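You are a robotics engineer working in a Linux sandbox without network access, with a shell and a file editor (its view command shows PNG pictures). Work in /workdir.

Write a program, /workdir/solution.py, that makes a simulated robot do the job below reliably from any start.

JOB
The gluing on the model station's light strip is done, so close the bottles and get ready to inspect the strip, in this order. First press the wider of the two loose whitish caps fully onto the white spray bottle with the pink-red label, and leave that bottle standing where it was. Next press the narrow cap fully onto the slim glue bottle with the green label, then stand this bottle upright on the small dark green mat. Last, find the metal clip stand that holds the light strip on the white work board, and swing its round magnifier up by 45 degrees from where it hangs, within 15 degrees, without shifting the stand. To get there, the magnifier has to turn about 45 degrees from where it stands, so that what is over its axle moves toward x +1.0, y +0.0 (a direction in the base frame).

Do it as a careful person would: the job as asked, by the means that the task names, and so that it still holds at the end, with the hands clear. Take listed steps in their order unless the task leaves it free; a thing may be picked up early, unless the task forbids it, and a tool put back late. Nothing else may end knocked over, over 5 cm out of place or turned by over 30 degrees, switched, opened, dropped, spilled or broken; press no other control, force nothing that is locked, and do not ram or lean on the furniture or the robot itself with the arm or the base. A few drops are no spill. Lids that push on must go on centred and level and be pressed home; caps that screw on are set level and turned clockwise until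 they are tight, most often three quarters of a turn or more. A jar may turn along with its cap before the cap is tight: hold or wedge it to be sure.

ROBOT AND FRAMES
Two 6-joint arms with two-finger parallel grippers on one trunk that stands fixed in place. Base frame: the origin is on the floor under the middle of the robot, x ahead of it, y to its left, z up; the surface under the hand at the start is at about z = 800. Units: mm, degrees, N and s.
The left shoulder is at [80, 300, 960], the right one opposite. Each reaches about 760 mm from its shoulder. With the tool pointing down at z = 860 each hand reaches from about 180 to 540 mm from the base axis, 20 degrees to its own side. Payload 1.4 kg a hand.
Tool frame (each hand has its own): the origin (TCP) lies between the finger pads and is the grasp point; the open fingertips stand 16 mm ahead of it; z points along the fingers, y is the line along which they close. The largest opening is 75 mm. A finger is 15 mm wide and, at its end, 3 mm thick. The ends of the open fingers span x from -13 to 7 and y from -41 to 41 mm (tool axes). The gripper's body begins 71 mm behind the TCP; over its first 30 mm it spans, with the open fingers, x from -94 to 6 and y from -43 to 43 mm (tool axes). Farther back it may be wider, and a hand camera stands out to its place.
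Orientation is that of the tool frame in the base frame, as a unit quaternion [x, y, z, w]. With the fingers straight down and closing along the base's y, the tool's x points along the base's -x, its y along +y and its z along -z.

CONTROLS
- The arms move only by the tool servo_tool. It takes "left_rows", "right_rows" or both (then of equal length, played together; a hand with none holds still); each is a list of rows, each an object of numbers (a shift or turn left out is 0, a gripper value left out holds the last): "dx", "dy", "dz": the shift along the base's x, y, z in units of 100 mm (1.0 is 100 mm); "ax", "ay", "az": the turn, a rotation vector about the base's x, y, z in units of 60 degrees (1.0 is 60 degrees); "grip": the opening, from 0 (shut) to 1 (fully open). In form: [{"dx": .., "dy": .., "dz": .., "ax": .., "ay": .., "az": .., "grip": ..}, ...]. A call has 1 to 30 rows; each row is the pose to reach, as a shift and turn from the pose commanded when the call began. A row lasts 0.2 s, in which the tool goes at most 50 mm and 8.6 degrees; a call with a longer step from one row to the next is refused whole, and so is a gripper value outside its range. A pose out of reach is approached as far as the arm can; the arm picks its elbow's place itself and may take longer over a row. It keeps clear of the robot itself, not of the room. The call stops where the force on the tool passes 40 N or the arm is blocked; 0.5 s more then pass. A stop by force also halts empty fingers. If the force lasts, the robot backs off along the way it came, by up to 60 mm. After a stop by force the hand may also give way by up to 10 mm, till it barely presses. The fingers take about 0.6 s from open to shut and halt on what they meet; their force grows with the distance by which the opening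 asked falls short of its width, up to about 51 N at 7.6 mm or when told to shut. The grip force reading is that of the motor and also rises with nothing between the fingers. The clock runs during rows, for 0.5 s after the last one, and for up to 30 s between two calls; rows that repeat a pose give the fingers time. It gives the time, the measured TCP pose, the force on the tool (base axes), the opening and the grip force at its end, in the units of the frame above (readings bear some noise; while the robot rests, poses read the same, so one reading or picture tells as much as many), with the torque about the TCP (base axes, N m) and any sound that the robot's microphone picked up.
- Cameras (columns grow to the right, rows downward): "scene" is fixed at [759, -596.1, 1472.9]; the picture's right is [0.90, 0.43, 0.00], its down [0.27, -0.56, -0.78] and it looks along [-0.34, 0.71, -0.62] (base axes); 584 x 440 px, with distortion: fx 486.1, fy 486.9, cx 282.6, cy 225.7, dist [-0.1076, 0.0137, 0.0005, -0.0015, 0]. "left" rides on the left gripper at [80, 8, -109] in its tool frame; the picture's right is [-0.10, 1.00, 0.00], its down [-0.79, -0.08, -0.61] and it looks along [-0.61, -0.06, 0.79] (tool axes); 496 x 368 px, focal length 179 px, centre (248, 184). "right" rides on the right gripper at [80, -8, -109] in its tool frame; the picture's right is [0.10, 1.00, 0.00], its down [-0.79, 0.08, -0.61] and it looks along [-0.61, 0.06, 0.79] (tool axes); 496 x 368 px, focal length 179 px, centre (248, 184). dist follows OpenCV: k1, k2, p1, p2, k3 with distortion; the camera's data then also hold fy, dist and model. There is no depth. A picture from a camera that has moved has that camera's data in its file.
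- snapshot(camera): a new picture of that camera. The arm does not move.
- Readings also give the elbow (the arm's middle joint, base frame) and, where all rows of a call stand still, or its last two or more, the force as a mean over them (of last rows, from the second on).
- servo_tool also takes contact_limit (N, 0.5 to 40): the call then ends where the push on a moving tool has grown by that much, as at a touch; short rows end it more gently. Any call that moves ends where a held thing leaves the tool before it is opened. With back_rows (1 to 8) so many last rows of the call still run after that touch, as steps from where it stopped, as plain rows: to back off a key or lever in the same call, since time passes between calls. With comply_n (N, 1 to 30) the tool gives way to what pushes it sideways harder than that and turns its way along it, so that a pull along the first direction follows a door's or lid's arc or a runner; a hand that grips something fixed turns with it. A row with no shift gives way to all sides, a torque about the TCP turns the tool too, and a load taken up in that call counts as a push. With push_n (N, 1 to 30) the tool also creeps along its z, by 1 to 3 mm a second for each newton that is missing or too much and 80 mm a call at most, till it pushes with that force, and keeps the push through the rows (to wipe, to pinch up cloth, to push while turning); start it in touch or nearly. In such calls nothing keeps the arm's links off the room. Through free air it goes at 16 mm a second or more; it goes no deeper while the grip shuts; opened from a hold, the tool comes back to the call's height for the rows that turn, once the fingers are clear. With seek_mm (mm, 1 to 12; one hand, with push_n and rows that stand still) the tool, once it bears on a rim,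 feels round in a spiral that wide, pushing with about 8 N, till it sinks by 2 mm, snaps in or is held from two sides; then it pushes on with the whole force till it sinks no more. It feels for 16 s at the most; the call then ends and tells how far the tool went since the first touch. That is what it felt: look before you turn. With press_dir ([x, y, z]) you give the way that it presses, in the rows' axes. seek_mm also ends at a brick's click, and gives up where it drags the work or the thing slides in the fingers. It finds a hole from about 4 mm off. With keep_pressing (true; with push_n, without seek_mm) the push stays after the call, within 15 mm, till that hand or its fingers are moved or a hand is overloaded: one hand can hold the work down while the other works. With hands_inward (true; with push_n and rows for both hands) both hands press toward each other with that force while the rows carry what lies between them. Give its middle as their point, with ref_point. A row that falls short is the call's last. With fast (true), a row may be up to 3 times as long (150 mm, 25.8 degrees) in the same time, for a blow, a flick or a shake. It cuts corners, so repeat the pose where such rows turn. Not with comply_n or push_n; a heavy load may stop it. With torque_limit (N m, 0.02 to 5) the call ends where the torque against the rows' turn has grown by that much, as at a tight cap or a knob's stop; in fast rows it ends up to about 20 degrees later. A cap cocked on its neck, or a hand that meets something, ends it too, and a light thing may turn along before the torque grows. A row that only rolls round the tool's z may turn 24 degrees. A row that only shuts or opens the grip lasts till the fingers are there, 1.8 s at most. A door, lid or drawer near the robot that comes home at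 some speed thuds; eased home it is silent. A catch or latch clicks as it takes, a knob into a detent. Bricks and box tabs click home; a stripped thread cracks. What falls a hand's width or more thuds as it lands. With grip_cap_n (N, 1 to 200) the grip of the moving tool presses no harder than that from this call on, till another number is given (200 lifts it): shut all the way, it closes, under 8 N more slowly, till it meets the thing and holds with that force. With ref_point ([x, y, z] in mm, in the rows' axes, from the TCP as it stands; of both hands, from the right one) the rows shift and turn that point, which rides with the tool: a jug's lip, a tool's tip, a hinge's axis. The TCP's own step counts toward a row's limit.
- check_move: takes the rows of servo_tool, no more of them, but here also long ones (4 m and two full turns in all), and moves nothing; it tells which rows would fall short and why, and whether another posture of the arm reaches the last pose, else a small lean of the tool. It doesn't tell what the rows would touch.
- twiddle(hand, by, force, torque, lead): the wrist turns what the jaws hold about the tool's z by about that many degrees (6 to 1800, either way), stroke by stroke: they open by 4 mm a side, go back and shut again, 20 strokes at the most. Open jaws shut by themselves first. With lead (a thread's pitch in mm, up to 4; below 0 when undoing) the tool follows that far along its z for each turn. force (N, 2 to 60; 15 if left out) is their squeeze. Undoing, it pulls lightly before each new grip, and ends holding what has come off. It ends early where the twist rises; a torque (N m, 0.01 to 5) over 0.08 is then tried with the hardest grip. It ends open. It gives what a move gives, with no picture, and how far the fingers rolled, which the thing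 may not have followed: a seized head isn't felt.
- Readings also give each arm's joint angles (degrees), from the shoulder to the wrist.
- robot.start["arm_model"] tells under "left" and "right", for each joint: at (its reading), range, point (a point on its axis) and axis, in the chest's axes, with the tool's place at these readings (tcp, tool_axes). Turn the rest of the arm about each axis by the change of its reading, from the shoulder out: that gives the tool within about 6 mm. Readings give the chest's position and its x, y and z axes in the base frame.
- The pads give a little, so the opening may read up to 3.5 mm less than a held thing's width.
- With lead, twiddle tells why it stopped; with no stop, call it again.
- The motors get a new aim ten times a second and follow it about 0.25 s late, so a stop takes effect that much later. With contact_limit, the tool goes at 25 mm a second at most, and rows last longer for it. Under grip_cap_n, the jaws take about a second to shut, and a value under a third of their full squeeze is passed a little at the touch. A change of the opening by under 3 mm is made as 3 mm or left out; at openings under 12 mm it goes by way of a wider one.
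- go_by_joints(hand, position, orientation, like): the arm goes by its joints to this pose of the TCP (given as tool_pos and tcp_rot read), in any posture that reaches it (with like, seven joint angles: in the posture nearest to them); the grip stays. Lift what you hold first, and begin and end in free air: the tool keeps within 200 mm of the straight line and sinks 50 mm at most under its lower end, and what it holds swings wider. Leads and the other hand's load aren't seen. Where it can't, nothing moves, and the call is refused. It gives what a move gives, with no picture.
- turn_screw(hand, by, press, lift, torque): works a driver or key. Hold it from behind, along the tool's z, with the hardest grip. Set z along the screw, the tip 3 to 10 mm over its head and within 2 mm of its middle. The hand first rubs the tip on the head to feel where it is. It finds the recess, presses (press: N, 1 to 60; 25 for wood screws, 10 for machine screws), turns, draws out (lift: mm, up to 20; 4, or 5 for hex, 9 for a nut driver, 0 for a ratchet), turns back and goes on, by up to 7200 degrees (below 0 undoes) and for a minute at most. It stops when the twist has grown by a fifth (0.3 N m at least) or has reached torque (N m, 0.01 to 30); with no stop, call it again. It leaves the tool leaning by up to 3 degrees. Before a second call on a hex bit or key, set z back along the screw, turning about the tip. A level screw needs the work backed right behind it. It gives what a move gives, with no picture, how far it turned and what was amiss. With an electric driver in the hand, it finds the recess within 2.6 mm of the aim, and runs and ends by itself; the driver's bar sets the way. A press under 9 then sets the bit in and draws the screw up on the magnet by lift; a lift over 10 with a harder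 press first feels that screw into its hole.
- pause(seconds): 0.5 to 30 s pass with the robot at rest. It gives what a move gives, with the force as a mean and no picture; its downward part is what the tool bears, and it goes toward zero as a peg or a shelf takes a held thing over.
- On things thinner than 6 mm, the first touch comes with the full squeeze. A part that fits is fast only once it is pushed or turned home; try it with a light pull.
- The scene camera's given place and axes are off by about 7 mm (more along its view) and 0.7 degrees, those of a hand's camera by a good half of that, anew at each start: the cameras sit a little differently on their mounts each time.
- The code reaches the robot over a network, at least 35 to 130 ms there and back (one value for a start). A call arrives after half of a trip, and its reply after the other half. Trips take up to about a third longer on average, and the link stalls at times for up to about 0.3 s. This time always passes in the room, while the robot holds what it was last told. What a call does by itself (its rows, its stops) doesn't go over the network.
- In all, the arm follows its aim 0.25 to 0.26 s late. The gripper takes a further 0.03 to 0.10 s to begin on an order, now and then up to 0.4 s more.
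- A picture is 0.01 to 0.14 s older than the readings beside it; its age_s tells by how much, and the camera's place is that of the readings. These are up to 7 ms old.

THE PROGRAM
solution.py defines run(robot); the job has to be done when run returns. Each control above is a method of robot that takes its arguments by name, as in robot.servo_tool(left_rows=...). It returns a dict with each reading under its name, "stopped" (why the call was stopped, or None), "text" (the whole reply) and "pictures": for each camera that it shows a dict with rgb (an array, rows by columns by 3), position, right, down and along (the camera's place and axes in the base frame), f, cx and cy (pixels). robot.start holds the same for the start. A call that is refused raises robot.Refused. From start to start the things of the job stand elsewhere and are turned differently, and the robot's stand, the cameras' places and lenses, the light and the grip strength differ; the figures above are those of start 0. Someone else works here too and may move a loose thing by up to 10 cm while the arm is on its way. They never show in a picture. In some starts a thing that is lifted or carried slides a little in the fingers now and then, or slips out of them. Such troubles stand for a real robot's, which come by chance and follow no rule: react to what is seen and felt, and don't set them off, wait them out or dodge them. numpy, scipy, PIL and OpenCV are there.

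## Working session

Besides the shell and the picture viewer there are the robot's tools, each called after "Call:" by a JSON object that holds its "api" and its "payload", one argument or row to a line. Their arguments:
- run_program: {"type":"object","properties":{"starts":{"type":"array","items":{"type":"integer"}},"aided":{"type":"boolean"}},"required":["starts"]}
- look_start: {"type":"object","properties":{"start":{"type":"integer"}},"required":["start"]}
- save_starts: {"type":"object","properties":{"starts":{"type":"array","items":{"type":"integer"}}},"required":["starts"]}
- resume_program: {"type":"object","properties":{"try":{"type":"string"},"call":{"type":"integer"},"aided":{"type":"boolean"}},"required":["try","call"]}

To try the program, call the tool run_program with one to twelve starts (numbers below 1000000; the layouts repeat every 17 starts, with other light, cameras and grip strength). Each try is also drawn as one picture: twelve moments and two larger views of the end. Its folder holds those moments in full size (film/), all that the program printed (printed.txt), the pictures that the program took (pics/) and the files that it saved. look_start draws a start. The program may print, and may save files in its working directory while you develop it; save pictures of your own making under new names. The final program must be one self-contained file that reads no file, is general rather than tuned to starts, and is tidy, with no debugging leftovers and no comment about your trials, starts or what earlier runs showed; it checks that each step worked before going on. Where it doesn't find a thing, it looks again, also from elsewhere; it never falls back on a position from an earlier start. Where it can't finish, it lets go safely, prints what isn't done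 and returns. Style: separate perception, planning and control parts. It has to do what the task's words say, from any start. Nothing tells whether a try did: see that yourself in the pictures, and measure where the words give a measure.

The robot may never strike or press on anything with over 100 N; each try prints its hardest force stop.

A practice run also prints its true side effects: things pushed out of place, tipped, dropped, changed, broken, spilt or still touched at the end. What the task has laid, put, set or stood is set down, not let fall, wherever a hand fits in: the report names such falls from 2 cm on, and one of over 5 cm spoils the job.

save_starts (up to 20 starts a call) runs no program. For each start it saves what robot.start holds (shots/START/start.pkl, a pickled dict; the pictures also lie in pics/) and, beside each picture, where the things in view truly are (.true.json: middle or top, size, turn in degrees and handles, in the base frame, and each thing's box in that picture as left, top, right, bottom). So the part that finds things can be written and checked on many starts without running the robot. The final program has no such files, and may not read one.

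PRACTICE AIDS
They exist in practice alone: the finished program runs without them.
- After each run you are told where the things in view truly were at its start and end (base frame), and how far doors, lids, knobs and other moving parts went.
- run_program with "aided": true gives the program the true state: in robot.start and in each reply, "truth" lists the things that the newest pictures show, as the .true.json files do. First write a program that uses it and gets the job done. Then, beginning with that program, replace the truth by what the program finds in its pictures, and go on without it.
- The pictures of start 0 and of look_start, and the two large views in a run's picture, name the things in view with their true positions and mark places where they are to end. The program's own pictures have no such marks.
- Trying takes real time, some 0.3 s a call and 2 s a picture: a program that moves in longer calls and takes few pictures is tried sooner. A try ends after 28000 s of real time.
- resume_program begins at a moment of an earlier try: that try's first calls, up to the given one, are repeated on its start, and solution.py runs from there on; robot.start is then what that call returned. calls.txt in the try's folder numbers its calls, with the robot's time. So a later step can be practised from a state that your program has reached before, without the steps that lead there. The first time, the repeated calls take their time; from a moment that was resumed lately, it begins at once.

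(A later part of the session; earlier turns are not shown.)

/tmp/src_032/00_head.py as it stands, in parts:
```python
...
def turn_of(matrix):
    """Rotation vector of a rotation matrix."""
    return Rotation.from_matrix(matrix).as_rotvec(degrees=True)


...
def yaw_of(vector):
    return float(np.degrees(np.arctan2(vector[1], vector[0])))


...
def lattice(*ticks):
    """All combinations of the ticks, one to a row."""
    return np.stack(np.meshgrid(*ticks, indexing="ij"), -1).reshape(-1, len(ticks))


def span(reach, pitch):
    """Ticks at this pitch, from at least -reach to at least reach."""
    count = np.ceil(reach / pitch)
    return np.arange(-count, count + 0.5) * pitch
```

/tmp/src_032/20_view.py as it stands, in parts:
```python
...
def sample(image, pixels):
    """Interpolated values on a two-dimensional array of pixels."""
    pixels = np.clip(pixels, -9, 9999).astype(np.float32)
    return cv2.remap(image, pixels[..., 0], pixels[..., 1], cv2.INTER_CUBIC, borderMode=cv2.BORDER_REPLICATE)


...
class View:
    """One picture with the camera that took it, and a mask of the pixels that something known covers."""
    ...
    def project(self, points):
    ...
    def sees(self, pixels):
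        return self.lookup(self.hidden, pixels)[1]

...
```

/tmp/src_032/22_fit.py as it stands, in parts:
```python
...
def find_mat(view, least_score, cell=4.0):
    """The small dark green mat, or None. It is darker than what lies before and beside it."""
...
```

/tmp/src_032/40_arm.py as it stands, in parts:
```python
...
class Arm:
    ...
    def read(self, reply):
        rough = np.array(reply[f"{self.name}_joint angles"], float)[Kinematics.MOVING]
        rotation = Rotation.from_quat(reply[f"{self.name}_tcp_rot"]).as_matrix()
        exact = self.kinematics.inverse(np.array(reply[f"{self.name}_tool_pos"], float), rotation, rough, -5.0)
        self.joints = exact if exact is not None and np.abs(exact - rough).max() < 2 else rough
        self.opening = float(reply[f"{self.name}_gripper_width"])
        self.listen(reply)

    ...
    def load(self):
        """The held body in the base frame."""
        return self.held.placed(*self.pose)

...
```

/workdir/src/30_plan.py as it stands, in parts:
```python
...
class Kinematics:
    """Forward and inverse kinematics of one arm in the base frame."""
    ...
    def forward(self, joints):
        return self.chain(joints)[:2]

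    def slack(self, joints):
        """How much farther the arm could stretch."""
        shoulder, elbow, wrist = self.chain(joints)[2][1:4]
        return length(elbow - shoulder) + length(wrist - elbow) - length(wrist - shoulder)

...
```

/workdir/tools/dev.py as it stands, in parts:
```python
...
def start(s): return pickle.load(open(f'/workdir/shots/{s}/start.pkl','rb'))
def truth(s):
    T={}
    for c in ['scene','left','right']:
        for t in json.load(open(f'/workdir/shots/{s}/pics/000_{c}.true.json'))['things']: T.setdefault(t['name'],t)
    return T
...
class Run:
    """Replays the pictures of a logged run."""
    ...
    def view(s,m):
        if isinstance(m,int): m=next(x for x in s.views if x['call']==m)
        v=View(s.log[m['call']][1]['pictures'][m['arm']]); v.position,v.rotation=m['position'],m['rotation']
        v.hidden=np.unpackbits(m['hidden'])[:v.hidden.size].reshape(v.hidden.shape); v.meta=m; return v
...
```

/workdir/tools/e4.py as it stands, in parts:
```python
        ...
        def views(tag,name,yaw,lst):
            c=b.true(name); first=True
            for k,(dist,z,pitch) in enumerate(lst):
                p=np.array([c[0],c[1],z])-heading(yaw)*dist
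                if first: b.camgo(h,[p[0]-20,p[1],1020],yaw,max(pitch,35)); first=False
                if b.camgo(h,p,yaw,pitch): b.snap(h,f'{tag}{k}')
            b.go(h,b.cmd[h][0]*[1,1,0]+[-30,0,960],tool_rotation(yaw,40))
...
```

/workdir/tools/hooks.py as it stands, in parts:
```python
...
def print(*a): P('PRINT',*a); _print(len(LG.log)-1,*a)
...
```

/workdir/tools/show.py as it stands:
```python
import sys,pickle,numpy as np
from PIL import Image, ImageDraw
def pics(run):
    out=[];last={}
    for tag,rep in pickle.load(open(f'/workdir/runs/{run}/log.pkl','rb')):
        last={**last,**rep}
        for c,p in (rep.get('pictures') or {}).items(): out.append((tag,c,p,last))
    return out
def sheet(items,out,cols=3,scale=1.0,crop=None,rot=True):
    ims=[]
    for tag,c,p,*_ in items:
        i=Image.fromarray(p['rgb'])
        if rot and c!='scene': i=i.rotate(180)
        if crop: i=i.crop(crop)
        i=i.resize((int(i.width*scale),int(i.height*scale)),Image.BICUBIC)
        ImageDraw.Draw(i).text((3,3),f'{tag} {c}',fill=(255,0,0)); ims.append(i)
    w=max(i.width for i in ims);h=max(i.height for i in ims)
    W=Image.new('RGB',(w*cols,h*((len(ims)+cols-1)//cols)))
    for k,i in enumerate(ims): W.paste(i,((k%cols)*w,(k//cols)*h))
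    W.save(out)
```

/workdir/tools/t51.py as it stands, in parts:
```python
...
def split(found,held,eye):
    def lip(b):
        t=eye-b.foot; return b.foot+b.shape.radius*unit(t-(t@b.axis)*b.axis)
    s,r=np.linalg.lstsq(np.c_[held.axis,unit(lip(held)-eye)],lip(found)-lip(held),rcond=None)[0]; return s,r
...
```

```bash
cd /workdir; python - <<'EOF'
import pickle,cv2,numpy as np
log=pickle.load(open('runs/034_start208/log.pkl','rb')); args=pickle.load(open('runs/034_start208/args.pkl','rb'))
for i in (18,20,21,24):
    print(i,log[i][0]); print(log[i][1]['text'][:900]); print(args[i][1]['left_rows'][-1])
a=cv2.imread('runs/034_start208/pics/006_scene.png'); cv2.imwrite('/tmp/v.png',cv2.resize(a,None,fx=2,fy=2,interpolation=cv2.INTER_CUBIC))
EOF
```

```text
18 18 find_station/go/travel/_f1
time: 42.5
left_tool_pos: [205.7, 207.0, 988.4]
left_tcp_rot: [0.413, 0.772, -0.218, 0.432]
left_wrist_force: [-2.2, 0.1, -1.5]
left_torque: [0.02, -0.08, 0.08]
left_gripper_width: 74.9
left_finger_force: 0.0
left_joint angles: [-1.8, -60.7, 0.0, 145.8, 53.8, 44.9, -40.5]
left_elbow: [-150.0, 292.8, 1089.0]
left hand out of reach, approached as far as the arm can: row 3 (row 3: the arm would meet the robot's body; short by 5.0 mm and 1.0 degrees)
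right_tool_pos: [304.5, -395.6, 999.3]
right_tcp_rot: [0.176, 0.971, -0.021, 0.158]
right_wrist_force: [2.7, -0.1, 1.4]
right_torque: [-0.04, 0.11, -0.03]
right_gripper_width: 74.9
right_finger_force: 0.0
right_joint angles: [-22.0, -9.2, 0.0, 108.3, 62.7, 88.7, -1.3]
right_elbow: [39.0, -292.0, 1221.0]
left joints allow a turn about the tool's z of: [80.0, 0.0]
chest position: [-0.0, 0.1, 959.9]
chest axes: [[1.0, 0.0, 0.0], [0.0, 1.0, 0.0], [0
{'dx': -2.076059852881794, 'dy': -1.1774399065989365, 'dz': -0.04198116574919936, 'ax': -0.001553544015713823, 'ay': 0.03113608746992904, 'az': -0.8083206560758022}
20 20 start_over/clear_hands/rest/go/travel/_f1
time: 47.1
left_tool_pos: [465.6, 477.4, 1005.7]
left_tcp_rot: [-0.347, 0.897, 0.23, 0.153]
left_wrist_force: [-6.2, -1.2, -3.7]
left_torque: [-0.02, -0.02, -0.05]
left_gripper_width: 74.9
left_finger_force: 0.1
left_joint angles: [-15.5, 33.8, 0.0, 56.8, 73.0, 117.9, 22.7]
left_elbow: [221.1, 345.0, 1179.1]
right_tool_pos: [304.5, -395.7, 999.3]
right_tcp_rot: [0.176, 0.971, -0.021, 0.158]
right_wrist_force: [3.2, -0.5, 1.6]
right_torque: [-0.05, 0.02, -0.04]
right_gripper_width: 74.9
right_finger_force: 0.1
right_joint angles: [-22.0, -9.2, 0.0, 108.3, 62.7, 88.7, -1.3]
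right_elbow: [39.0, -292.0, 1221.0]
left joints allow a turn about the tool's z of: [140.0, -90.0]
chest position: [-0.0, 0.1, 959.9]
chest axes: [[1.0, 0.0, 0.0], [0.0, 1.0, 0.0], [0.0, 0.0, 1.0]]
{'dx': 2.6294028694448173, 'dy': 2.7430979013034262, 'dz': 0.1773869506008907, 'ax': 0.3806647173736916, 'ay': 0.5571269913459359, 'az': 1.7514718821214197}
21 21 start_over/survey/rest/go/travel/_f1
time: 47.9
left_tool_pos: [494.7, 495.1, 1013.0]
left_tcp_rot: [-0.376, 0.875, 0.26, 0.159]
left_wrist_force: [-12.4, -3.0, -5.9]
left_torque: [0.07, -0.37, 0.03]
left_gripper_width: 74.9
left_finger_force: 0.1
left_joint angles: [-15.5, 48.5, 0.0, 30.6, 84.9, 122.2, 26.4]
left_elbow: [270.1, 358.0, 1135.0]
left hand out of reach, approached as far as the arm can: row 1 (row 1: joint 4 at its end (1 is at the shoulder); short by 9.0 mm and 2.0 degrees)
right_tool_pos: [304.4, -395.7, 999.3]
right_tcp_rot: [0.176, 0.971, -0.021, 0.158]
right_wrist_force: [2.8, -0.3, 2.3]
right_torque: [-0.02, 0.06, -0.08]
right_gripper_width: 74.9
right_finger_force: 0.0
right_joint angles: [-22.0, -9.2, 0.0, 108.3, 62.7, 88.7, -1.3]
right_elbow: [39.0, -292.0, 1221.0]
left joints allow a turn about the tool's z of: [150.0, -90.0]
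chest position: [-0.0, 0.1, 959.9]
chest axes: [[1.0, 0.0, 0.0], [0.0, 1.0,
{'dx': -0.035057603420490295, 'dy': -0.02657425447133221, 'dz': 0.0026553281602218703, 'ax': -0.0034851358329171006, 'ay': -0.0053357721521197716, 'az': -0.009294214496808648}
24 24 start_over/survey/go/travel/_f1
time: 50.0
left_tool_pos: [503.4, 498.2, 1013.8]
left_tcp_rot: [-0.383, 0.869, 0.262, 0.174]
left_wrist_force: [3.0, 1.8, 1.8]
left_torque: [0.05, -0.35, -0.06]
left_gripper_width: 74.9
left_finger_force: 0.0
left_joint angles: [-15.4, 50.2, 0.0, 27.5, 84.6, 122.7, 26.9]
left_elbow: [275.0, 359.0, 1128.8]
left hand out of reach, approached as far as the arm can: row 1 (row 1: joint 4 at its end (1 is at the shoulder); short by 45.0 mm and 6.0 degrees)
right_tool_pos: [304.5, -395.7, 999.3]
right_tcp_rot: [0.176, 0.971, -0.021, 0.158]
right_wrist_force: [2.3, -0.5, 1.8]
right_torque: [-0.06, 0.08, -0.06]
right_gripper_width: 74.9
right_finger_force: 0.1
right_joint angles: [-22.0, -9.2, 0.0, 108.3, 62.7, 88.7, -1.3]
right_elbow: [39.0, -292.0, 1221.0]
left joints allow a turn about the tool's z of: [150.0, -90.0]
chest position: [-0.0, 0.1, 959.9]
chest axes: [[1.0, 0.0, 0.0], [0.0, 1.0, 
{'dx': 1.3917777995218052, 'dy': -1.7574497272860765, 'dz': -0.11319314895527555, 'ax': -0.01787171010234794, 'ay': -0.18194341522235485, 'az': -1.0850123333773631}
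```

View /tmp/v.png

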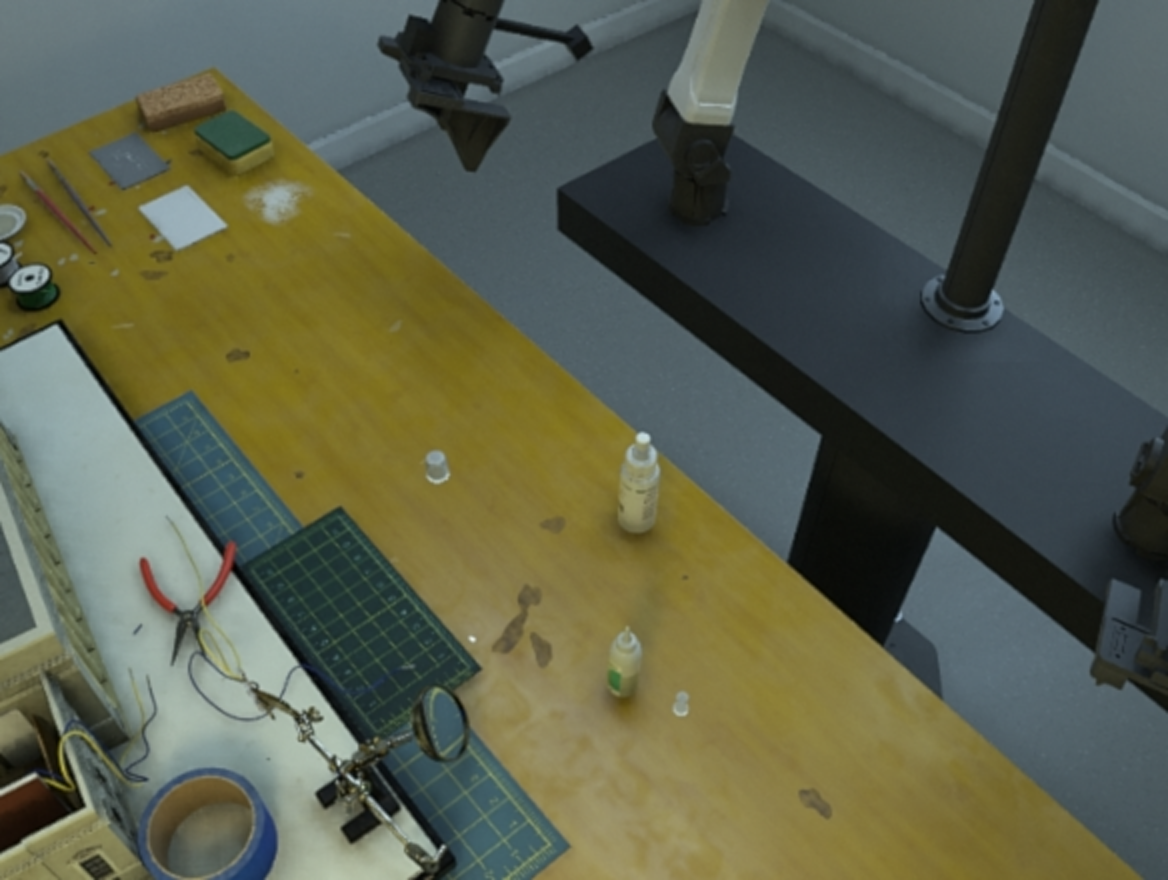

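```bash
cd /workdir; ls shots | tr '\n' ' '; echo; cat tools/dev.py | head -70; python - <<'EOF'
import pickle,glob,re,collections
for d in sorted(glob.glob('runs/0[23]*_start*')):
    try: log=pickle.load(open(d+'/log.pkl','rb'))
    except Exception: continue
    if d<'runs/024': continue
    for t,r in log:
        m=re.search('.*out of reach.*',r.get('text',''))
        if m and '208' not in d: print(d,t,m.group(0)[:200])
print([k for k in log[18][1].keys()] )
EOF
```

```text
0 1 10 11 12 13 14 15 16 2 3 4 5 6 7 8 9 
import sys,glob,pickle,json,os,time; sys.path.insert(0,'/workdir/tools')
for f in sorted(glob.glob('/workdir/src/*.py')): exec(compile(open(f).read(),f,'exec'))
from show import pics, sheet
from PIL import Image
np.set_printoptions(precision=2,suppress=True,linewidth=200)
NAMES={'spray bottle':'glue activator bottle','glue bottle':'instant glue bottle','wide cap':'spray cap','narrow cap':'glue cap'}
def start(s): return pickle.load(open(f'/workdir/shots/{s}/start.pkl','rb'))
def truth(s):
    T={}
    for c in ['scene','left','right']:
        for t in json.load(open(f'/workdir/shots/{s}/pics/000_{c}.true.json'))['things']: T.setdefault(t['name'],t)
    return T
def draw(v,fits,pad=12,size=300,flip=True):
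    uv=np.vstack([f.uv for f in fits]); H,W=v.colour.shape[:2]
    x0,y0=np.clip(uv.min(0)-pad,0,[W-10,H-10]).astype(int); x1,y1=np.clip(uv.max(0)+pad,10,[W,H]).astype(int)
    S=size/max(y1-y0,x1-x0)
    im=cv2.resize(np.clip(v.colour[y0:y1,x0:x1]*1.15,0,255).astype(np.uint8),None,fx=S,fy=S,interpolation=cv2.INTER_CUBIC)
    for f in fits:
        for p,w,s in zip(f.uv,f.w,v.sees(f.uv)):
            cv2.circle(im,tuple(np.round(((np.clip(p,-999,999)-[x0,y0]+.5)*S-.5)*16).astype(int).tolist()),12,(0,255,0) if w>0.3 else (0,0,255) if not s else (255,0,0),-1,cv2.LINE_AA,4)
    return np.ascontiguousarray(im[::-1,::-1] if flip and v.dist is None else im)
def grid(ims,out,width=1900,labels=None):
    rows=[[]];x=0
    for k,i in enumerate(ims):
        i=np.ascontiguousarray(i)
        if labels: cv2.putText(i,str(labels[k]),(2,12),0,0.4,(255,255,255),1,cv2.LINE_AA)
        if x+i.shape[1]>width and rows[-1]: rows.append([]);x=0
        rows[-1].append(i);x+=i.shape[1]+3
    R=[]
    for r in rows:
        h=max(i.shape[0] for i in r); R.append(np.hstack([np.pad(i,((0,h-i.shape[0]+3),(0,3),(0,0))) for i in r]))
    w=max(r.shape[1] for r in R)
    Image.fromarray(np.vstack([np.pad(r,((0,0),(0,w-r.shape[1]),(0,0))) for r in R])).save(out)
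class Run:
    """Replays the pictures of a logged run."""
    def __init__(s,run):
        d=glob.glob(f'/workdir/runs/{run}*')[0]; s.name=os.path.basename(d)
        s.log=pickle.load(open(d+'/log.pkl','rb')); s.views=pickle.load(open(d+'/views.pkl','rb'))
    def view(s,m):
        if isinstance(m,int): m=next(x for x in s.views if x['call']==m)
        v=View(s.log[m['call']][1]['pictures'][m['arm']]); v.position,v.rotation=m['position'],m['rotation']
        v.hidden=np.unpackbits(m['hidden'])[:v.hidden.size].reshape(v.hidden.shape); v.meta=m; return v
    def rgb(s,call):
        (c,p),=s.log[call][1]['pictures'].items(); return p['rgb'] if c=='scene' else np.ascontiguousarray(p['rgb'][::-1,::-1])
    def sheet(s,calls,out='/workdir/view/a.png',scale=1.0,width=1900):
        grid([cv2.resize(s.rgb(c),None,fx=scale,fy=scale,interpolation=cv2.INTER_CUBIC) for c in calls],out,width,[s.log[c][0][:60] for c in calls])
def tfoot(m,name):
    t=m['T'].get(NAMES[name]); return None if t is None else np.array([*t['centre'][:2],t['foot_top_z'][0]])
runs/026_start43 177 raise_magnifier/swing/open_to left hand out of reach, approached as far as the arm can: row 1 (row 1: the arm can't take that pose from this posture; short by 0.0 mm and 3.0 degrees)
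runs/026_start46 181 raise_magnifier/swing/open_to left hand out of reach, approached as far as the arm can: row 1 (row 1: the arm can't take that pose from this posture; short by 0.0 mm and 3.0 degrees)
runs/029_start112 190 raise_magnifier/swing/open_to left hand out of reach, approached as far as the arm can: row 1 (row 1: the arm can't take that pose from this posture; short by 0.0 mm and 3.0 degrees)
runs/029_start114 189 raise_magnifier/swing/open_to left hand out of reach, approached as far as the arm can: row 1 (row 1: the arm can't take that pose from this posture; short by 0.0 mm and 3.0 degrees)
runs/030_start111 162 raise_magnifier/swing/open_to left hand out of reach, approached as far as the arm can: row 1 (row 1: the arm can't take that pose from this posture; short by 0.0 mm and 3.0 degrees)
runs/030_start47 176 raise_magnifier/swing/open_to left hand out of reach, approached as far as the arm can: row 1 (row 1: the arm can't take that pose from this posture; short by 0.0 mm and 3.0 degrees)
['stopped', 'text', 'time', 'left_tool_pos', 'left_tcp_rot', 'left_wrist_force', 'left_torque', 'left_gripper_width', 'left_finger_force', 'left_joint angles', 'left_elbow', 'left hand out of reach, approached as far as the arm can', 'right_tool_pos', 'right_tcp_rot', 'right_wrist_force', 'right_torque', 'right_gripper_width', 'right_finger_force', 'right_joint angles', 'right_elbow', "left joints allow a turn about the tool's z of", 'chest position', 'chest axes', 'truth', 'pictures']
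```

```bash
cd /workdir; python - <<'EOF'
import pickle,glob,re,numpy as np
np.set_printoptions(precision=2,suppress=True,linewidth=200)
for d,c in (('runs/030_start47',176),('runs/029_start112',190)):
    log=pickle.load(open(d+'/log.pkl','rb')); args=pickle.load(open(d+'/args.pkl','rb')); ev=pickle.load(open(d+'/ev.pkl','rb'))
    for i in range(c-2,c+4):
        if i<len(log): print(i,log[i][0],log[i][1].get('left_joint angles'),log[i][1].get('left_gripper_width'),log[i][1].get('time'))
    for e in ev:
        if e[0]=='follow' and c-3<=e[1]<=c+5: print(e[1],e[2],'aim',e[7],'aim-joints',e[7]-e[8])
print(log[0][1]['arm_model']['left']['range'])
EOF
```

```text
174 174 raise_magnifier/swing/_f1 [8.5, 49.1, 0.0, 61.4, 31.0, 57.8, -1.7] 60.0 265.2
175 175 raise_magnifier/swing/_f1 [8.8, 53.0, 0.0, 52.2, 39.6, 57.8, -1.5] 60.0 266.1
176 176 raise_magnifier/swing/open_to [8.7, 53.0, 0.0, 52.2, 39.6, 57.9, -1.8] 75.0 267.9
177 177 raise_magnifier/swing/slide/_f1 [4.5, 30.8, 0.0, 87.7, 14.1, 56.5, 0.3] 75.0 270.5
178 178 raise_magnifier/inspect_magnifier/go/travel/_f1 [8.3, 11.0, 0.0, 109.3, 3.3, 72.9, -15.8] 75.0 272.6
179 179 raise_magnifier/inspect_magnifier/look None None None
173 173 raise_magnifier/swing/_f1 aim [ 8.73 46.68 68.61 24.11 57.74 -1.18] aim-joints [-0.22  0.98 -1.12  1.79 -1.32  0.63]
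174 174 raise_magnifier/swing/_f1 aim [ 8.58 50.07 60.57 32.73 56.89 -0.92] aim-joints [-0.    0.93 -0.78  1.79 -0.96  0.74]
175 175 raise_magnifier/swing/_f1 aim [ 8.88 54.16 51.34 41.66 56.84 -0.65] aim-joints [ 0.07  1.16 -0.91  2.11 -0.97  0.9 ]
177 177 raise_magnifier/swing/slide/_f1 aim [ 3.8  32.08 83.67 18.78 54.64  1.  ] aim-joints [-0.72  1.19 -3.98  4.68 -1.84  0.71]
178 178 raise_magnifier/inspect_magnifier/go/travel/_f1 aim [  8.18  11.62 106.16   7.61  72.26 -14.93] aim-joints [-0.15  0.57 -3.05  4.31 -0.66  0.9 ]
180 180 clear_hands/rest/go/travel/_f1 aim [-22.08  -8.81 108.03  59.65  91.15  -2.32] aim-joints [-1.25  2.52 -2.72  2.81 -1.03  1.46]
188 188 raise_magnifier/swing/_f1 [15.4, 45.9, 0.0, 63.5, 36.7, 61.2, 0.4] 60.0 270.4
189 189 raise_magnifier/swing/_f1 [15.2, 49.9, 0.0, 55.0, 44.6, 60.6, 0.4] 60.0 271.2
190 190 raise_magnifier/swing/open_to [15.3, 49.8, 0.0, 54.9, 44.6, 60.7, 0.3] 75.0 273.1
191 191 raise_magnifier/swing/slide/_f1 [11.6, 27.7, 0.0, 87.2, 23.2, 60.7, 1.4] 75.0 275.4
192 192 raise_magnifier/inspect_magnifier/go/travel/_f1 [18.7, 1.3, 0.0, 119.9, 0.7, 81.1, -9.7] 75.0 277.5
193 193 raise_magnifier/inspect_magnifier/look None None None
187 187 raise_magnifier/swing/_f1 aim [15.45 43.99 69.46 31.32 60.75  0.59] aim-joints [-0.29  0.82 -0.3   0.68 -1.59  0.82]
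188 188 raise_magnifier/swing/_f1 aim [15.21 47.14 62.69 37.98 59.71  1.01] aim-joints [-0.21  1.18 -0.77  1.16 -1.52  0.66]
189 189 raise_magnifier/swing/_f1 aim [15.04 51.25 54.25 45.88 59.03  1.03] aim-joints [-0.18  1.35 -0.68  1.24 -1.61  0.56]
191 191 raise_magnifier/swing/slide/_f1 aim [10.65 28.62 84.25 26.62 58.32  2.17] aim-joints [-0.91  0.9  -2.85  3.35 -2.36  0.75]
192 192 raise_magnifier/inspect_magnifier/go/travel/_f1 aim [ 18.05   1.76 117.79   3.76  79.4   -8.84] aim-joints [-0.64  0.44 -2.08  3.03 -1.61  0.93]
194 194 clear_hands/rest/go/travel/_f1 aim [-22.09  -8.78 108.01  59.2   90.36  -2.34] aim-joints [-1.38  2.01 -2.48  2.4  -1.44  0.77]
[[-148.0, 173.0], [-88.0, 118.0], [0.0, 0.0], [2.0, 175.0], [-88.0, 88.0], [2.0, 178.0], [-118.0, 118.0]]
```

```bash
cd /workdir; python - <<'EOF'
import pickle,glob,re,numpy as np
np.set_printoptions(precision=2,suppress=True,linewidth=200)
allr=[]
for d in sorted(glob.glob('runs/0[23]*_start*')):
    if d<'runs/026' or '208' in d: continue
    try: ev=pickle.load(open(d+'/ev.pkl','rb'))
    except Exception: continue
    R=[(e[1],e[7]-e[8]-e[10],e[9],e[2]) for e in ev if e[0]=='follow' and 'travel' in e[2]]
    m=np.array([np.abs(r[1]).max() for r in R]); k=m.argmax()
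    print(d,len(R),'median %.2f'%np.median(m),'p90 %.2f'%np.percentile(m,90),'max',R[k][0],R[k][1],R[k][2],R[k][3][4:50])
EOF
```

```text
Traceback (most recent call last):
  File "<stdin>", line 9, in <module>
ValueError: attempt to get argmax of an empty sequence
```

```bash
cd /workdir; python - <<'EOF'
import pickle,glob,re,numpy as np
np.set_printoptions(precision=2,suppress=True,linewidth=200)
allr=[]
for d in sorted(glob.glob('runs/0[23]*_start*')):
    if d<'runs/026' or '208' in d: continue
    try: ev=pickle.load(open(d+'/ev.pkl','rb'))
    except Exception: continue
    R=[(e[1],e[7]-e[8]-e[10],e[9],e[2]) for e in ev if e[0]=='follow' and 'travel' in e[2]]
    if not R: continue
    m=np.array([np.abs(r[1]).max() for r in R]); k=m.argmax()
    print(d,len(R),'median %.2f'%np.median(m),'p90 %.2f'%np.percentile(m,90),'max',R[k][0],R[k][1],R[k][2],R[k][3][4:50])
EOF
```

```text
runs/027_start32 41 median 0.38 p90 0.61 max 173 [-0.01  0.91 -1.32  0.97  0.06  0.11] None stand_on_mat/stands_on_mat/look_over/go/travel
runs/027_start47 33 median 0.38 p90 0.49 max 138 [-0.13  1.39 -2.58  1.56 -0.19 -0.05] None stand_on_mat/stands_on_mat/look_over/go/travel
runs/028_start100 35 median 0.34 p90 0.51 max 140 [ 0.15  0.31 -0.67  0.37  0.09 -0.18] None raise_magnifier/take_vantage/go/travel/_f1
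runs/028_start101 49 median 0.33 p90 0.53 max 101 [-0.16 -0.5   1.12 -0.74 -0.12 -0.22] None stand_on_mat/carry/go/travel/_f1
runs/028_start102 35 median 0.39 p90 0.74 max 105 [-0.14  1.2  -1.57  0.58 -0.07 -0.23] None stand_on_mat/carry/go/travel/_f1
runs/028_start103 37 median 0.44 p90 0.79 max 129 [-0.02 -1.6   3.73 -1.95  0.19 -0.08] None stand_on_mat/carry/go/travel/_f1
runs/028_start104 33 median 0.43 p90 0.61 max 61 [ 0.51 -0.58  0.84 -0.66 -0.17  0.53] None lose/choose_arm/make_room_for/rest/go/travel/_
runs/028_start105 43 median 0.44 p90 0.77 max 78 [ 0.02  0.92 -1.64  1.04 -0.28  0.01] narrow cap lose/fit_cap/look_over/go/travel/_f1
runs/028_start106 38 median 0.36 p90 0.62 max 115 [ 0.01 -0.28  0.83 -0.63 -0.3  -0.12] None stand_on_mat/carry/go/travel/_f1
runs/028_start107 33 median 0.35 p90 0.55 max 99 [ 0.06 -0.01  0.41 -0.73 -0.21  0.07] None tand_on_mat/carry/pick/go/travel/_f1
runs/028_start108 40 median 0.36 p90 0.68 max 114 [ 0.01  0.69 -1.29  0.66  0.19 -0.16] None stand_on_mat/carry/look_over/go/travel/_f1
runs/028_start109 35 median 0.32 p90 0.62 max 96 [ 0.09  1.07 -1.84  1.18  0.08  0.01] None tand_on_mat/carry/look_over/go/travel/_f1
runs/029_start101 37 median 0.35 p90 0.65 max 116 [-0.12  0.87 -1.34  0.81  0.19 -0.05] None stand_on_mat/carry/look_over/go/travel/_f1
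runs/029_start108 35 median 0.34 p90 0.53 max 141 [ 0.03 -0.48  0.78 -0.48 -0.09  0.01] None stand_on_mat/stands_on_mat/look_over/go/travel
runs/029_start110 33 median 0.40 p90 0.59 max 104 [ 0.25  0.35 -0.74  0.27 -0.05  0.  ] None stand_on_mat/carry/look_over/go/travel/_f1
runs/029_start111 35 median 0.44 p90 0.65 max 130 [ 0.03  0.81 -1.46  0.69  0.06 -0.02] None stand_on_mat/carry/look_over/go/travel/_f1
runs/029_start112 33 median 0.33 p90 0.57 max 192 [-0.84  0.99 -2.53  3.41 -1.86  1.13] None raise_magnifier/inspect_magnifier/go/travel/_f
runs/029_start113 76 median 0.42 p90 0.68 max 110 [-0.09 -0.64 -0.77  1.71  0.19 -0.11] narrow cap start_over/clear_hands/put_aside/go/travel/_f1
runs/029_start114 33 median 0.45 p90 0.76 max 191 [-0.62  0.84 -2.09  3.05 -1.5   1.21] None raise_magnifier/inspect_magnifier/go/travel/_f
runs/029_start115 33 median 0.39 p90 0.59 max 114 [-0.03  1.38 -2.91  1.29  0.01  0.16] None stand_on_mat/carry/go/travel/_f1
runs/029_start116 35 median 0.41 p90 0.57 max 124 [-0.14 -0.28  0.58 -0.64 -0.21 -0.14] None stand_on_mat/carry/look_over/go/travel/_f1
runs/030_start103 37 median 0.42 p90 0.61 max 166 [ 0.   -0.66  1.26 -0.28  0.09 -0.04] None stand_on_mat/stands_on_mat/look_over/go/travel
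runs/030_start111 31 median 0.40 p90 2.50 max 183 [-0.86  1.1  -3.06  3.01 -2.46  0.65] None raise_magnifier/inspect_magnifier/go/travel/_f
runs/030_start113 35 median 0.32 p90 0.56 max 126 [ 0.07  0.42 -0.8   0.2   0.08  0.05] glue bottle stand_on_mat/carry/go/travel/_f1
runs/030_start24 33 median 0.37 p90 0.56 max 121 [ 0.18  1.01 -2.65  1.35  0.04 -0.04] None stand_on_mat/stands_on_mat/look_over/go/travel
runs/030_start47 33 median 0.34 p90 0.79 max 178 [-0.35  1.12 -3.5   4.69 -0.91  1.1 ] None raise_magnifier/inspect_magnifier/go/travel/_f
runs/031_start117 62 median 0.33 p90 0.60 max 223 [-0.02 -0.04 -1.18  0.61 -0.27  0.04] glue bottle stand_on_mat/carry/go/travel/_f1
runs/031_start120 36 median 0.30 p90 0.42 max 33 [-0.02  0.15 -0.51  0.15 -0.1  -0.28] None tart_over/survey/go/travel/_f1
runs/031_start123 68 median 0.39 p90 0.63 max 226 [-0.07 -0.27  1.18 -0.92 -0.11  0.09] None stand_on_mat/stands_on_mat/look_over/go/travel
runs/032_start116 35 median 0.35 p90 0.55 max 131 [-0.    0.81 -1.47  0.85 -0.2   0.09] None stand_on_mat/stands_on_mat/look_over/go/travel
runs/032_start121 33 median 0.36 p90 0.61 max 117 [ 0.06 -0.73  1.39 -0.67  0.08 -0.07] None stand_on_mat/carry/go/travel/_f1
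runs/032_start123 36 median 0.40 p90 0.57 max 113 [-0.11 -0.66  1.59 -0.98  0.06 -0.47] None stand_on_mat/carry/look_over/go/travel/_f1
runs/032_start38 36 median 0.49 p90 0.73 max 135 [-0.16  0.72 -1.31  0.96 -0.07  0.1 ] None stand_on_mat/stands_on_mat/look_over/go/travel
runs/032_start49 35 median 0.37 p90 0.70 max 146 [ 0.01  0.15 -1.5   0.89 -0.02  0.13] None stand_on_mat/stands_on_mat/look_over/go/travel
```

```bash
cd /workdir; cat > /tmp/t.py <<'EOF'
exec(open('tools/dev.py').read())
for d,c in (('runs/030_start47',176),('runs/029_start112',190),('runs/029_start114',189),('runs/030_start111',162)):
    log=pickle.load(open(d+'/log.pkl','rb')); ev=pickle.load(open(d+'/ev.pkl','rb')); s=log[0][1]
    K=Kinematics(s['arm_model']['left'],s['chest position'],s['chest axes'])
    for e in ev:
        if e[0]=='follow' and c-1<=e[1]<=c+5 and e[3]=='left':
            a,b=K.forward(e[7]),K.forward(e[8]+(e[10] if e[1]>c else 0)); print(d[-12:],e[1],e[2][-30:],'aim-actual',a[0]-b[0],turn_of(a[1]@b[1].T), 'slack %.0f'%K.slack(e[7]))
EOF
python /tmp/t.py
```

```text
/030_start47 175 175 raise_magnifier/swing/_f1 aim-actual [-6.85 -2.63 -7.31] [-0.77  3.    0.01] slack 27
/030_start47 177 aise_magnifier/swing/slide/_f1 aim-actual [1.12 0.58 4.25] [-1.21  2.75 -0.35] slack 93
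/030_start47 178 nspect_magnifier/go/travel/_f1 aim-actual [ 0.36 -0.4   2.48] [-0.98  2.82  0.2 ] slack 159
/030_start47 180 clear_hands/rest/go/travel/_f1 aim-actual [-0.2   0.02  0.76] [-2.45  1.28  2.1 ] slack 165
029_start112 189 189 raise_magnifier/swing/_f1 aim-actual [-4.7  -1.48 -7.8 ] [-1.01  2.55 -0.19] slack 32
029_start112 191 aise_magnifier/swing/slide/_f1 aim-actual [0.02 0.61 3.87] [-1.45  2.48 -0.33] slack 95
029_start112 192 nspect_magnifier/go/travel/_f1 aim-actual [0.72 0.14 0.82] [-1.18  2.58 -0.13] slack 198
029_start112 194 clear_hands/rest/go/travel/_f1 aim-actual [0.29 0.22 2.19] [-2.31  0.61  1.44] slack 165
029_start114 188 188 raise_magnifier/swing/_f1 aim-actual [-5.23 -2.54 -7.13] [-0.99  2.45  0.16] slack 26
029_start114 190 aise_magnifier/swing/slide/_f1 aim-actual [ 0.53 -0.8   2.74] [-1.6   2.25 -0.2 ] slack 77
029_start114 191 nspect_magnifier/go/travel/_f1 aim-actual [-0.49 -0.34  0.2 ] [-1.37  2.4  -0.01] slack 206
029_start114 193 clear_hands/rest/go/travel/_f1 aim-actual [ 1.87 -0.74  1.08] [-2.43  0.38  1.18] slack 165
030_start111 161 161 raise_magnifier/swing/_f1 aim-actual [-4.77 -2.64 -6.76] [-1.1   2.3  -0.07] slack 18
030_start111 163 aise_magnifier/swing/slide/_f1 aim-actual [0.23 0.41 5.  ] [-1.93  1.85 -0.45] slack 84
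030_start111 164 nspect_magnifier/go/travel/_f1 aim-actual [ 0.22 -0.51  2.53] [-1.42  1.91 -0.6 ] slack 164
030_start111 166 _magnifier/swing/go/travel/_f1 aim-actual [ 0.9  -0.02  0.52] [-1.71  2.35 -1.14] slack 154
```

Call:
{"api": "save_starts", "payload": {
  "starts": [300,301,302,303,304,305,306,307,308,309,310,311,312,313,314,315,316,317,318,319]
}}

```text
shots/300: start.pkl, pics/000_scene.true.json, pics/000_right.true.json, pics/000_left.true.json
shots/301: start.pkl, pics/000_scene.true.json, pics/000_right.true.json, pics/000_left.true.json
shots/302: start.pkl, pics/000_scene.true.json, pics/000_right.true.json, pics/000_left.true.json
shots/303: start.pkl, pics/000_scene.true.json, pics/000_right.true.json, pics/000_left.true.json
shots/304: start.pkl, pics/000_scene.true.json, pics/000_right.true.json, pics/000_left.true.json
shots/305: start.pkl, pics/000_scene.true.json, pics/000_right.true.json, pics/000_left.true.json
shots/306: start.pkl, pics/000_scene.true.json, pics/000_right.true.json, pics/000_left.true.json
shots/307: start.pkl, pics/000_scene.true.json, pics/000_right.true.json, pics/000_left.true.json
shots/308: start.pkl, pics/000_scene.true.json, pics/000_right.true.json, pics/000_left.true.json
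shots/309: start.pkl, pics/000_scene.true.json, pics/000_right.true.json, pics/000_left.true.json
shots/310: start.pkl, pics/000_scene.true.json, pics/000_right.true.json, pics/000_left.true.json
shots/311: start.pkl, pics/000_scene.true.json, pics/000_right.true.json, pics/000_left.true.json
shots/312: start.pkl, pics/000_scene.true.json, pics/000_right.true.json, pics/000_left.true.json
shots/313: start.pkl, pics/000_scene.true.json, pics/000_right.true.json, pics/000_left.true.json
shots/314: start.pkl, pics/000_scene.true.json, pics/000_right.true.json, pics/000_left.true.json
shots/315: start.pkl, pics/000_scene.true.json, pics/000_right.true.json, pics/000_left.true.json
shots/316: start.pkl, pics/000_scene.true.json, pics/000_right.true.json, pics/000_left.true.json
shots/317: start.pkl, pics/000_scene.true.json, pics/000_right.true.json, pics/000_left.true.json
shots/318: start.pkl, pics/000_scene.true.json, pics/000_right.true.json, pics/000_left.true.json
shots/319: start.pkl, pics/000_scene.true.json, pics/000_right.true.json, pics/000_left.true.json
```

```bash
cd /workdir; cat > tools/t60.py <<'EOF'
exec(open('tools/dev.py').read())
MT={s:np.array(truth(s)['small craft mat']['centre']) for s in range(17) if 'small craft mat' in truth(s)}
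print(len(MT))
seen=set()
for d in sorted(glob.glob('runs/0[23]*_start*'))[::-1]:
    s=int(d.split('start')[1])
    if s in seen or not os.path.exists(d+'/views.pkl'): continue
    R=Run(os.path.basename(d)); vs=[m for m in R.views if 'survey' in m['tag']][:3]
    if len(vs)<3: continue
    seen.add(s); out=''
    for m in vs:
        v=R.view(m); mat=find_mat(v,0.3)
        out+=' | %s %s'%(m['arm'][0], 'none' if mat is None else '%.2f %4.0f %4.0f y%3.0f'%(mat.score,*(mat.middle-MT[s%17])[:2],yaw_of(mat.across)))
    print(s,out)
EOF
python tools/t60.py
```

```text
17
208  | s 1.17 -441  220 y-66 | l 0.72   13   29 y-90 | r 0.84  -37  -23 y  0
49  | s 1.59    0    4 y  0 | l 0.95    2   10 y  3 | r 1.31   24    8 y -6
38  | s 1.58   -8   -6 y  0 | l 0.63   12   20 y-66 | r 0.92  -36  -24 y -3
123  | s 1.62    0   -2 y  0 | l 0.63   13   16 y-66 | r 0.82  -40  -24 y -3
121  | s 1.39   -4   24 y  0 | l 1.35  -12    0 y -3 | r 1.17  -14   -6 y  0
116  | s 1.67    6    6 y  0 | l 0.69  -13   26 y  9 | r 0.65   29  -81 y 39
120  | s 1.79   -6   -2 y  0 | l 1.01   -2  -18 y  0 | r 0.90   64   30 y  3
117  | s 1.42  -16  -14 y  0 | l 0.89    9   15 y  6 | r 1.33   16    8 y -6
47  | s 1.57   -2  -12 y  0 | l 1.13   18    4 y  3 | r 0.95    2    4 y -3
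24  | s 1.39   -8    6 y  0 | l 0.62   12  168 y-33 | r 0.92   51   16 y-18
113  | s 1.60    0   -4 y  0 | l 0.95    9   25 y  9 | r 1.36   36   36 y  3
111  | s 1.53   14   -8 y  0 | l 0.77   55  115 y-36 | r 1.21  -10    6 y  0
103  | s 0.79    6   -8 y  0 | l 1.01  -10  -14 y -3 | r 0.96   76   32 y  0
115  | s 1.78    2    2 y  0 | l 1.07   17   -2 y -3 | r 0.93    2    4 y  0
114  | s 1.53    8    6 y  0 | l 1.10    0    0 y -3 | r none
112  | s 1.54   -4   -4 y  0 | l 0.97    8  -10 y -3 | r 1.05   12   10 y  0
110  | s 1.56    8   -6 y  0 | l 1.00  -29   67 y  0 | r 1.14   -8   -2 y  3
108  | s 1.50    2    2 y  0 | l 0.72  -37   39 y -3 | r 1.10   -4    8 y -3
101  | s 1.50   16   -4 y  0 | l 0.71   -6   62 y-87 | r 1.09  -12    4 y  3
109  | s 1.70    8   -6 y  0 | l 0.59  -36   22 y  0 | r 0.93   14   20 y -3
107  | s 1.51   18   -4 y  0 | l 0.89   14    6 y  3 | r 1.30   18   12 y  0
106  | s 1.43   -2    2 y  0 | l 0.60    5   19 y-69 | r 0.86  -36  -22 y -3
105  | s 1.46   18   -6 y  0 | l 0.49  -47   24 y  0 | r 1.34    2    8 y -3
104  | s 1.55    4  -14 y  0 | l 1.37   -5   -3 y -3 | r 1.26   -8    0 y  0
102  | s 1.49   -2    2 y  0 | l 1.21  -16    8 y  3 | r 0.36    6 -130 y 33
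100  | s 1.58   12  -12 y  0 | l 0.99    0   10 y  3 | r 1.15   25   11 y -6
32  | s 1.57   10  -10 y  0 | l 1.02   -6   14 y  0 | r 1.36   20   10 y -6
61  | s 1.68   16   20 y -3 | l 1.09    0  -12 y  0 | r 1.21    8    8 y  0
53  | s 1.24    7    5 y  0 | l 1.19  -12   -8 y -3 | r 1.32  -12    2 y  0
48  | s 1.44   10    0 y  0 | l 0.67  -20   28 y  9 | r 0.70   25  -85 y 39
46  | s 1.45   20    2 y  0 | l 1.16   -2    0 y -3 | r none
43  | s 1.59   14   -2 y  0 | l 0.85    2   -8 y  0 | r 0.81   -8    2 y -3
41  | s 1.28    1   -3 y  3 | l 0.65  -28   22 y  3 | r 0.85   42   12 y-21
20  | s 1.52   -4   12 y  0 | l 0.71  -46   32 y  0 | r 1.32   -2    6 y -3
44  | s 1.35   24   -8 y  0 | l 1.08    6  -16 y -3 | r 1.09   12   14 y  0
36  | s 1.56   12    2 y  0 | l 1.28   -8  -16 y -3 | r 1.12  -12    0 y  0
33  | s 1.61    4   -8 y  0 | l 0.81   32    8 y  9 | r 1.02  -10    0 y  3
27  | s 1.59    0   -8 y  0 | l 1.03    7  -15 y -3 | r 1.16   12   12 y  0
23  | s 1.59    6   -2 y  0 | l 0.88  -32   38 y -6 | r 1.54   -6    2 y -3
35  | s 1.61  -18   12 y  3 | l 1.04  -10  -14 y -3 | r 0.90   92   21 y-45
31  | s 1.64   18    4 y  0 | l 0.59  -13   14 y 21 | r 0.73   26  -84 y 36
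30  | s 1.63    2  -16 y  0 | l 1.13   22    0 y  3 | r 0.85    6    2 y -3
29  | s 1.61    4    0 y  0 | l 1.28    2   -4 y -3 | r none
26  | s 1.63   10  -16 y  0 | l 0.91    8  -10 y  0 | r 1.15  -12   -2 y  0
19  | s 1.59   -8  -14 y  0 | l 1.27   -9   -5 y -3 | r 1.23  -10   -3 y  0
5  | s 1.32    6   -6 y  0 | l 0.90   10    6 y  3 | r 1.12   18   14 y -3
4  | s 1.37    4    4 y  0 | l 0.76   12   28 y-90 | r 0.89  -40  -22 y -3
17  | s 1.69    2   10 y  0 | l 1.02  -15   10 y  3 | r 0.52  -44  -20 y  3
12  | s 0.40   23   23 y -3 | l 1.25   -4    4 y -6 | r none
```

```bash
cd /workdir; cat > tools/t61.py <<'EOF'
exec(open('tools/dev.py').read())
MT={s:np.array(truth(s)['small craft mat']['centre']) for s in range(17)}
D=[];seen=set()
for d in sorted(glob.glob('runs/0[123]*_start*'))[::-1]:
    s=int(d.split('start')[1])
    if s in seen or not os.path.exists(d+'/views.pkl'): continue
    try:
        R=Run(os.path.basename(d)); vs=[m for m in R.views if 'survey' in m['tag']][:3]
        if len(vs)<3 or vs[0]['arm']!='scene': continue
        seen.add(s)
        for m in vs: D.append((s,m['arm'],R.view(m)))
        for m in R.views:
            if m['tag'].endswith('carry/look') or m['tag'].endswith('stands_on_mat/look'):
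                if m['held'] is None: D.append((s,'close',R.view(m)))
    except Exception as e: print(d,e)
for s in range(300,320): D.append((s,'scene',View(start(s)['pictures']['scene'])))
for s,k,v in D:
    v.pale=v.slope=None; v.meta=None
pickle.dump(([(s,k,v.__dict__) for s,k,v in D],MT),open('/tmp/matset.pkl','wb'))
rows=[]
for s,k,v in D:
    if k!='scene': continue
    pts=(MT[s%17]+lattice(span(36,4),span(88,4),[0.])).reshape(19,-1,3); px=v.project(pts); ok=v.sees(px)
    c=np.median(sample(v.colour,px)[ok],0); w=np.percentile(v.colour.reshape(-1,3),97,axis=0)
    rows.append((s,c,w,c/w*w[1],ok.mean()))
rows.sort(key=lambda r:min(r[1][1]/r[1][0]/1.05,r[1][1]/r[1][2]/1.02))
for r in rows[:12]+rows[-4:]: print(r[0],r[1].round(),'white',r[2].round(),'bal',r[3].round(),'%.2f'%r[4])
C=np.array([r[1] for r in rows]);Bc=np.array([r[3] for r in rows])
for X in (C,Bc): print('G',np.percentile(X[:,1],[0,5,50,95,100]),'G/R',np.percentile(X[:,1]/X[:,0],[0,5,50,95,100]),'G/B',np.percentile(X[:,1]/X[:,2],[0,5,50,95,100]))
v=[v for s,k,v in D if s==208 and k=='scene'][0]; print('pedestal',v.colour[250:280,420:440].mean((0,1)),'beam',v.colour[140:170,400:440].mean((0,1)),np.percentile(v.colour.reshape(-1,3),97,axis=0), [r for r in rows if r[0]==208])
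print(len(D),len(rows))
EOF
python tools/t61.py
```

```text
208 [35. 56. 54.] white [161. 177. 171.] bal [39. 56. 55.] 1.00
53 [48. 61. 58.] white [206. 195. 171.] bal [45. 61. 66.] 1.00
12 [53. 70. 66.] white [179. 167. 155.] bal [49. 70. 71.] 1.00
300 [45. 61. 57.] white [195. 194. 177.] bal [45. 61. 62.] 1.00
316 [44. 59. 55.] white [190. 190. 173.] bal [44. 59. 61.] 1.00
117 [38. 53. 50.] white [169. 171. 158.] bal [38. 53. 54.] 1.00
49 [39. 55. 51.] white [165. 168. 154.] bal [40. 55. 56.] 1.00
46 [41. 58. 54.] white [189. 189. 170.] bal [41. 58. 61.] 1.00
44 [47. 63. 59.] white [200. 195. 173.] bal [46. 63. 66.] 1.00
102 [39. 57. 52.] white [173. 179. 164.] bal [41. 57. 57.] 1.00
103 [50. 65. 60.] white [186. 185. 161.] bal [49. 65. 69.] 1.00
14 [39. 54. 50.] white [184. 184. 166.] bal [39. 54. 55.] 1.00
123 [36. 49. 41.] white [185. 174. 150.] bal [34. 49. 48.] 1.00
31 [45. 57. 47.] white [212. 186. 155.] bal [39. 57. 56.] 1.00
17 [43. 57. 46.] white [195. 184. 162.] bal [41. 57. 52.] 1.00
311 [41. 54. 43.] white [212. 183. 157.] bal [35. 54. 51.] 1.00
G [47.9  49.   55.78 62.45 69.63] G/R [1.16 1.27 1.37 1.48 1.64] G/B [1.04 1.07 1.11 1.22 1.31]
G [47.9  49.   55.78 62.45 69.63] G/R [1.19 1.32 1.41 1.54 1.6 ] G/B [0.92 0.95 1.   1.08 1.33]
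pedestal [12.56 14.41 10.61] beam [48.34 58.5  66.4 ] [160.71 177.09 170.94] [(208, array([35.11, 55.8 , 53.53], dtype=float32), array([160.71, 177.09, 170.94], dtype=float32), array([38.68, 55.8 , 55.46], dtype=float32), np.float64(1.0))]
251 74
```

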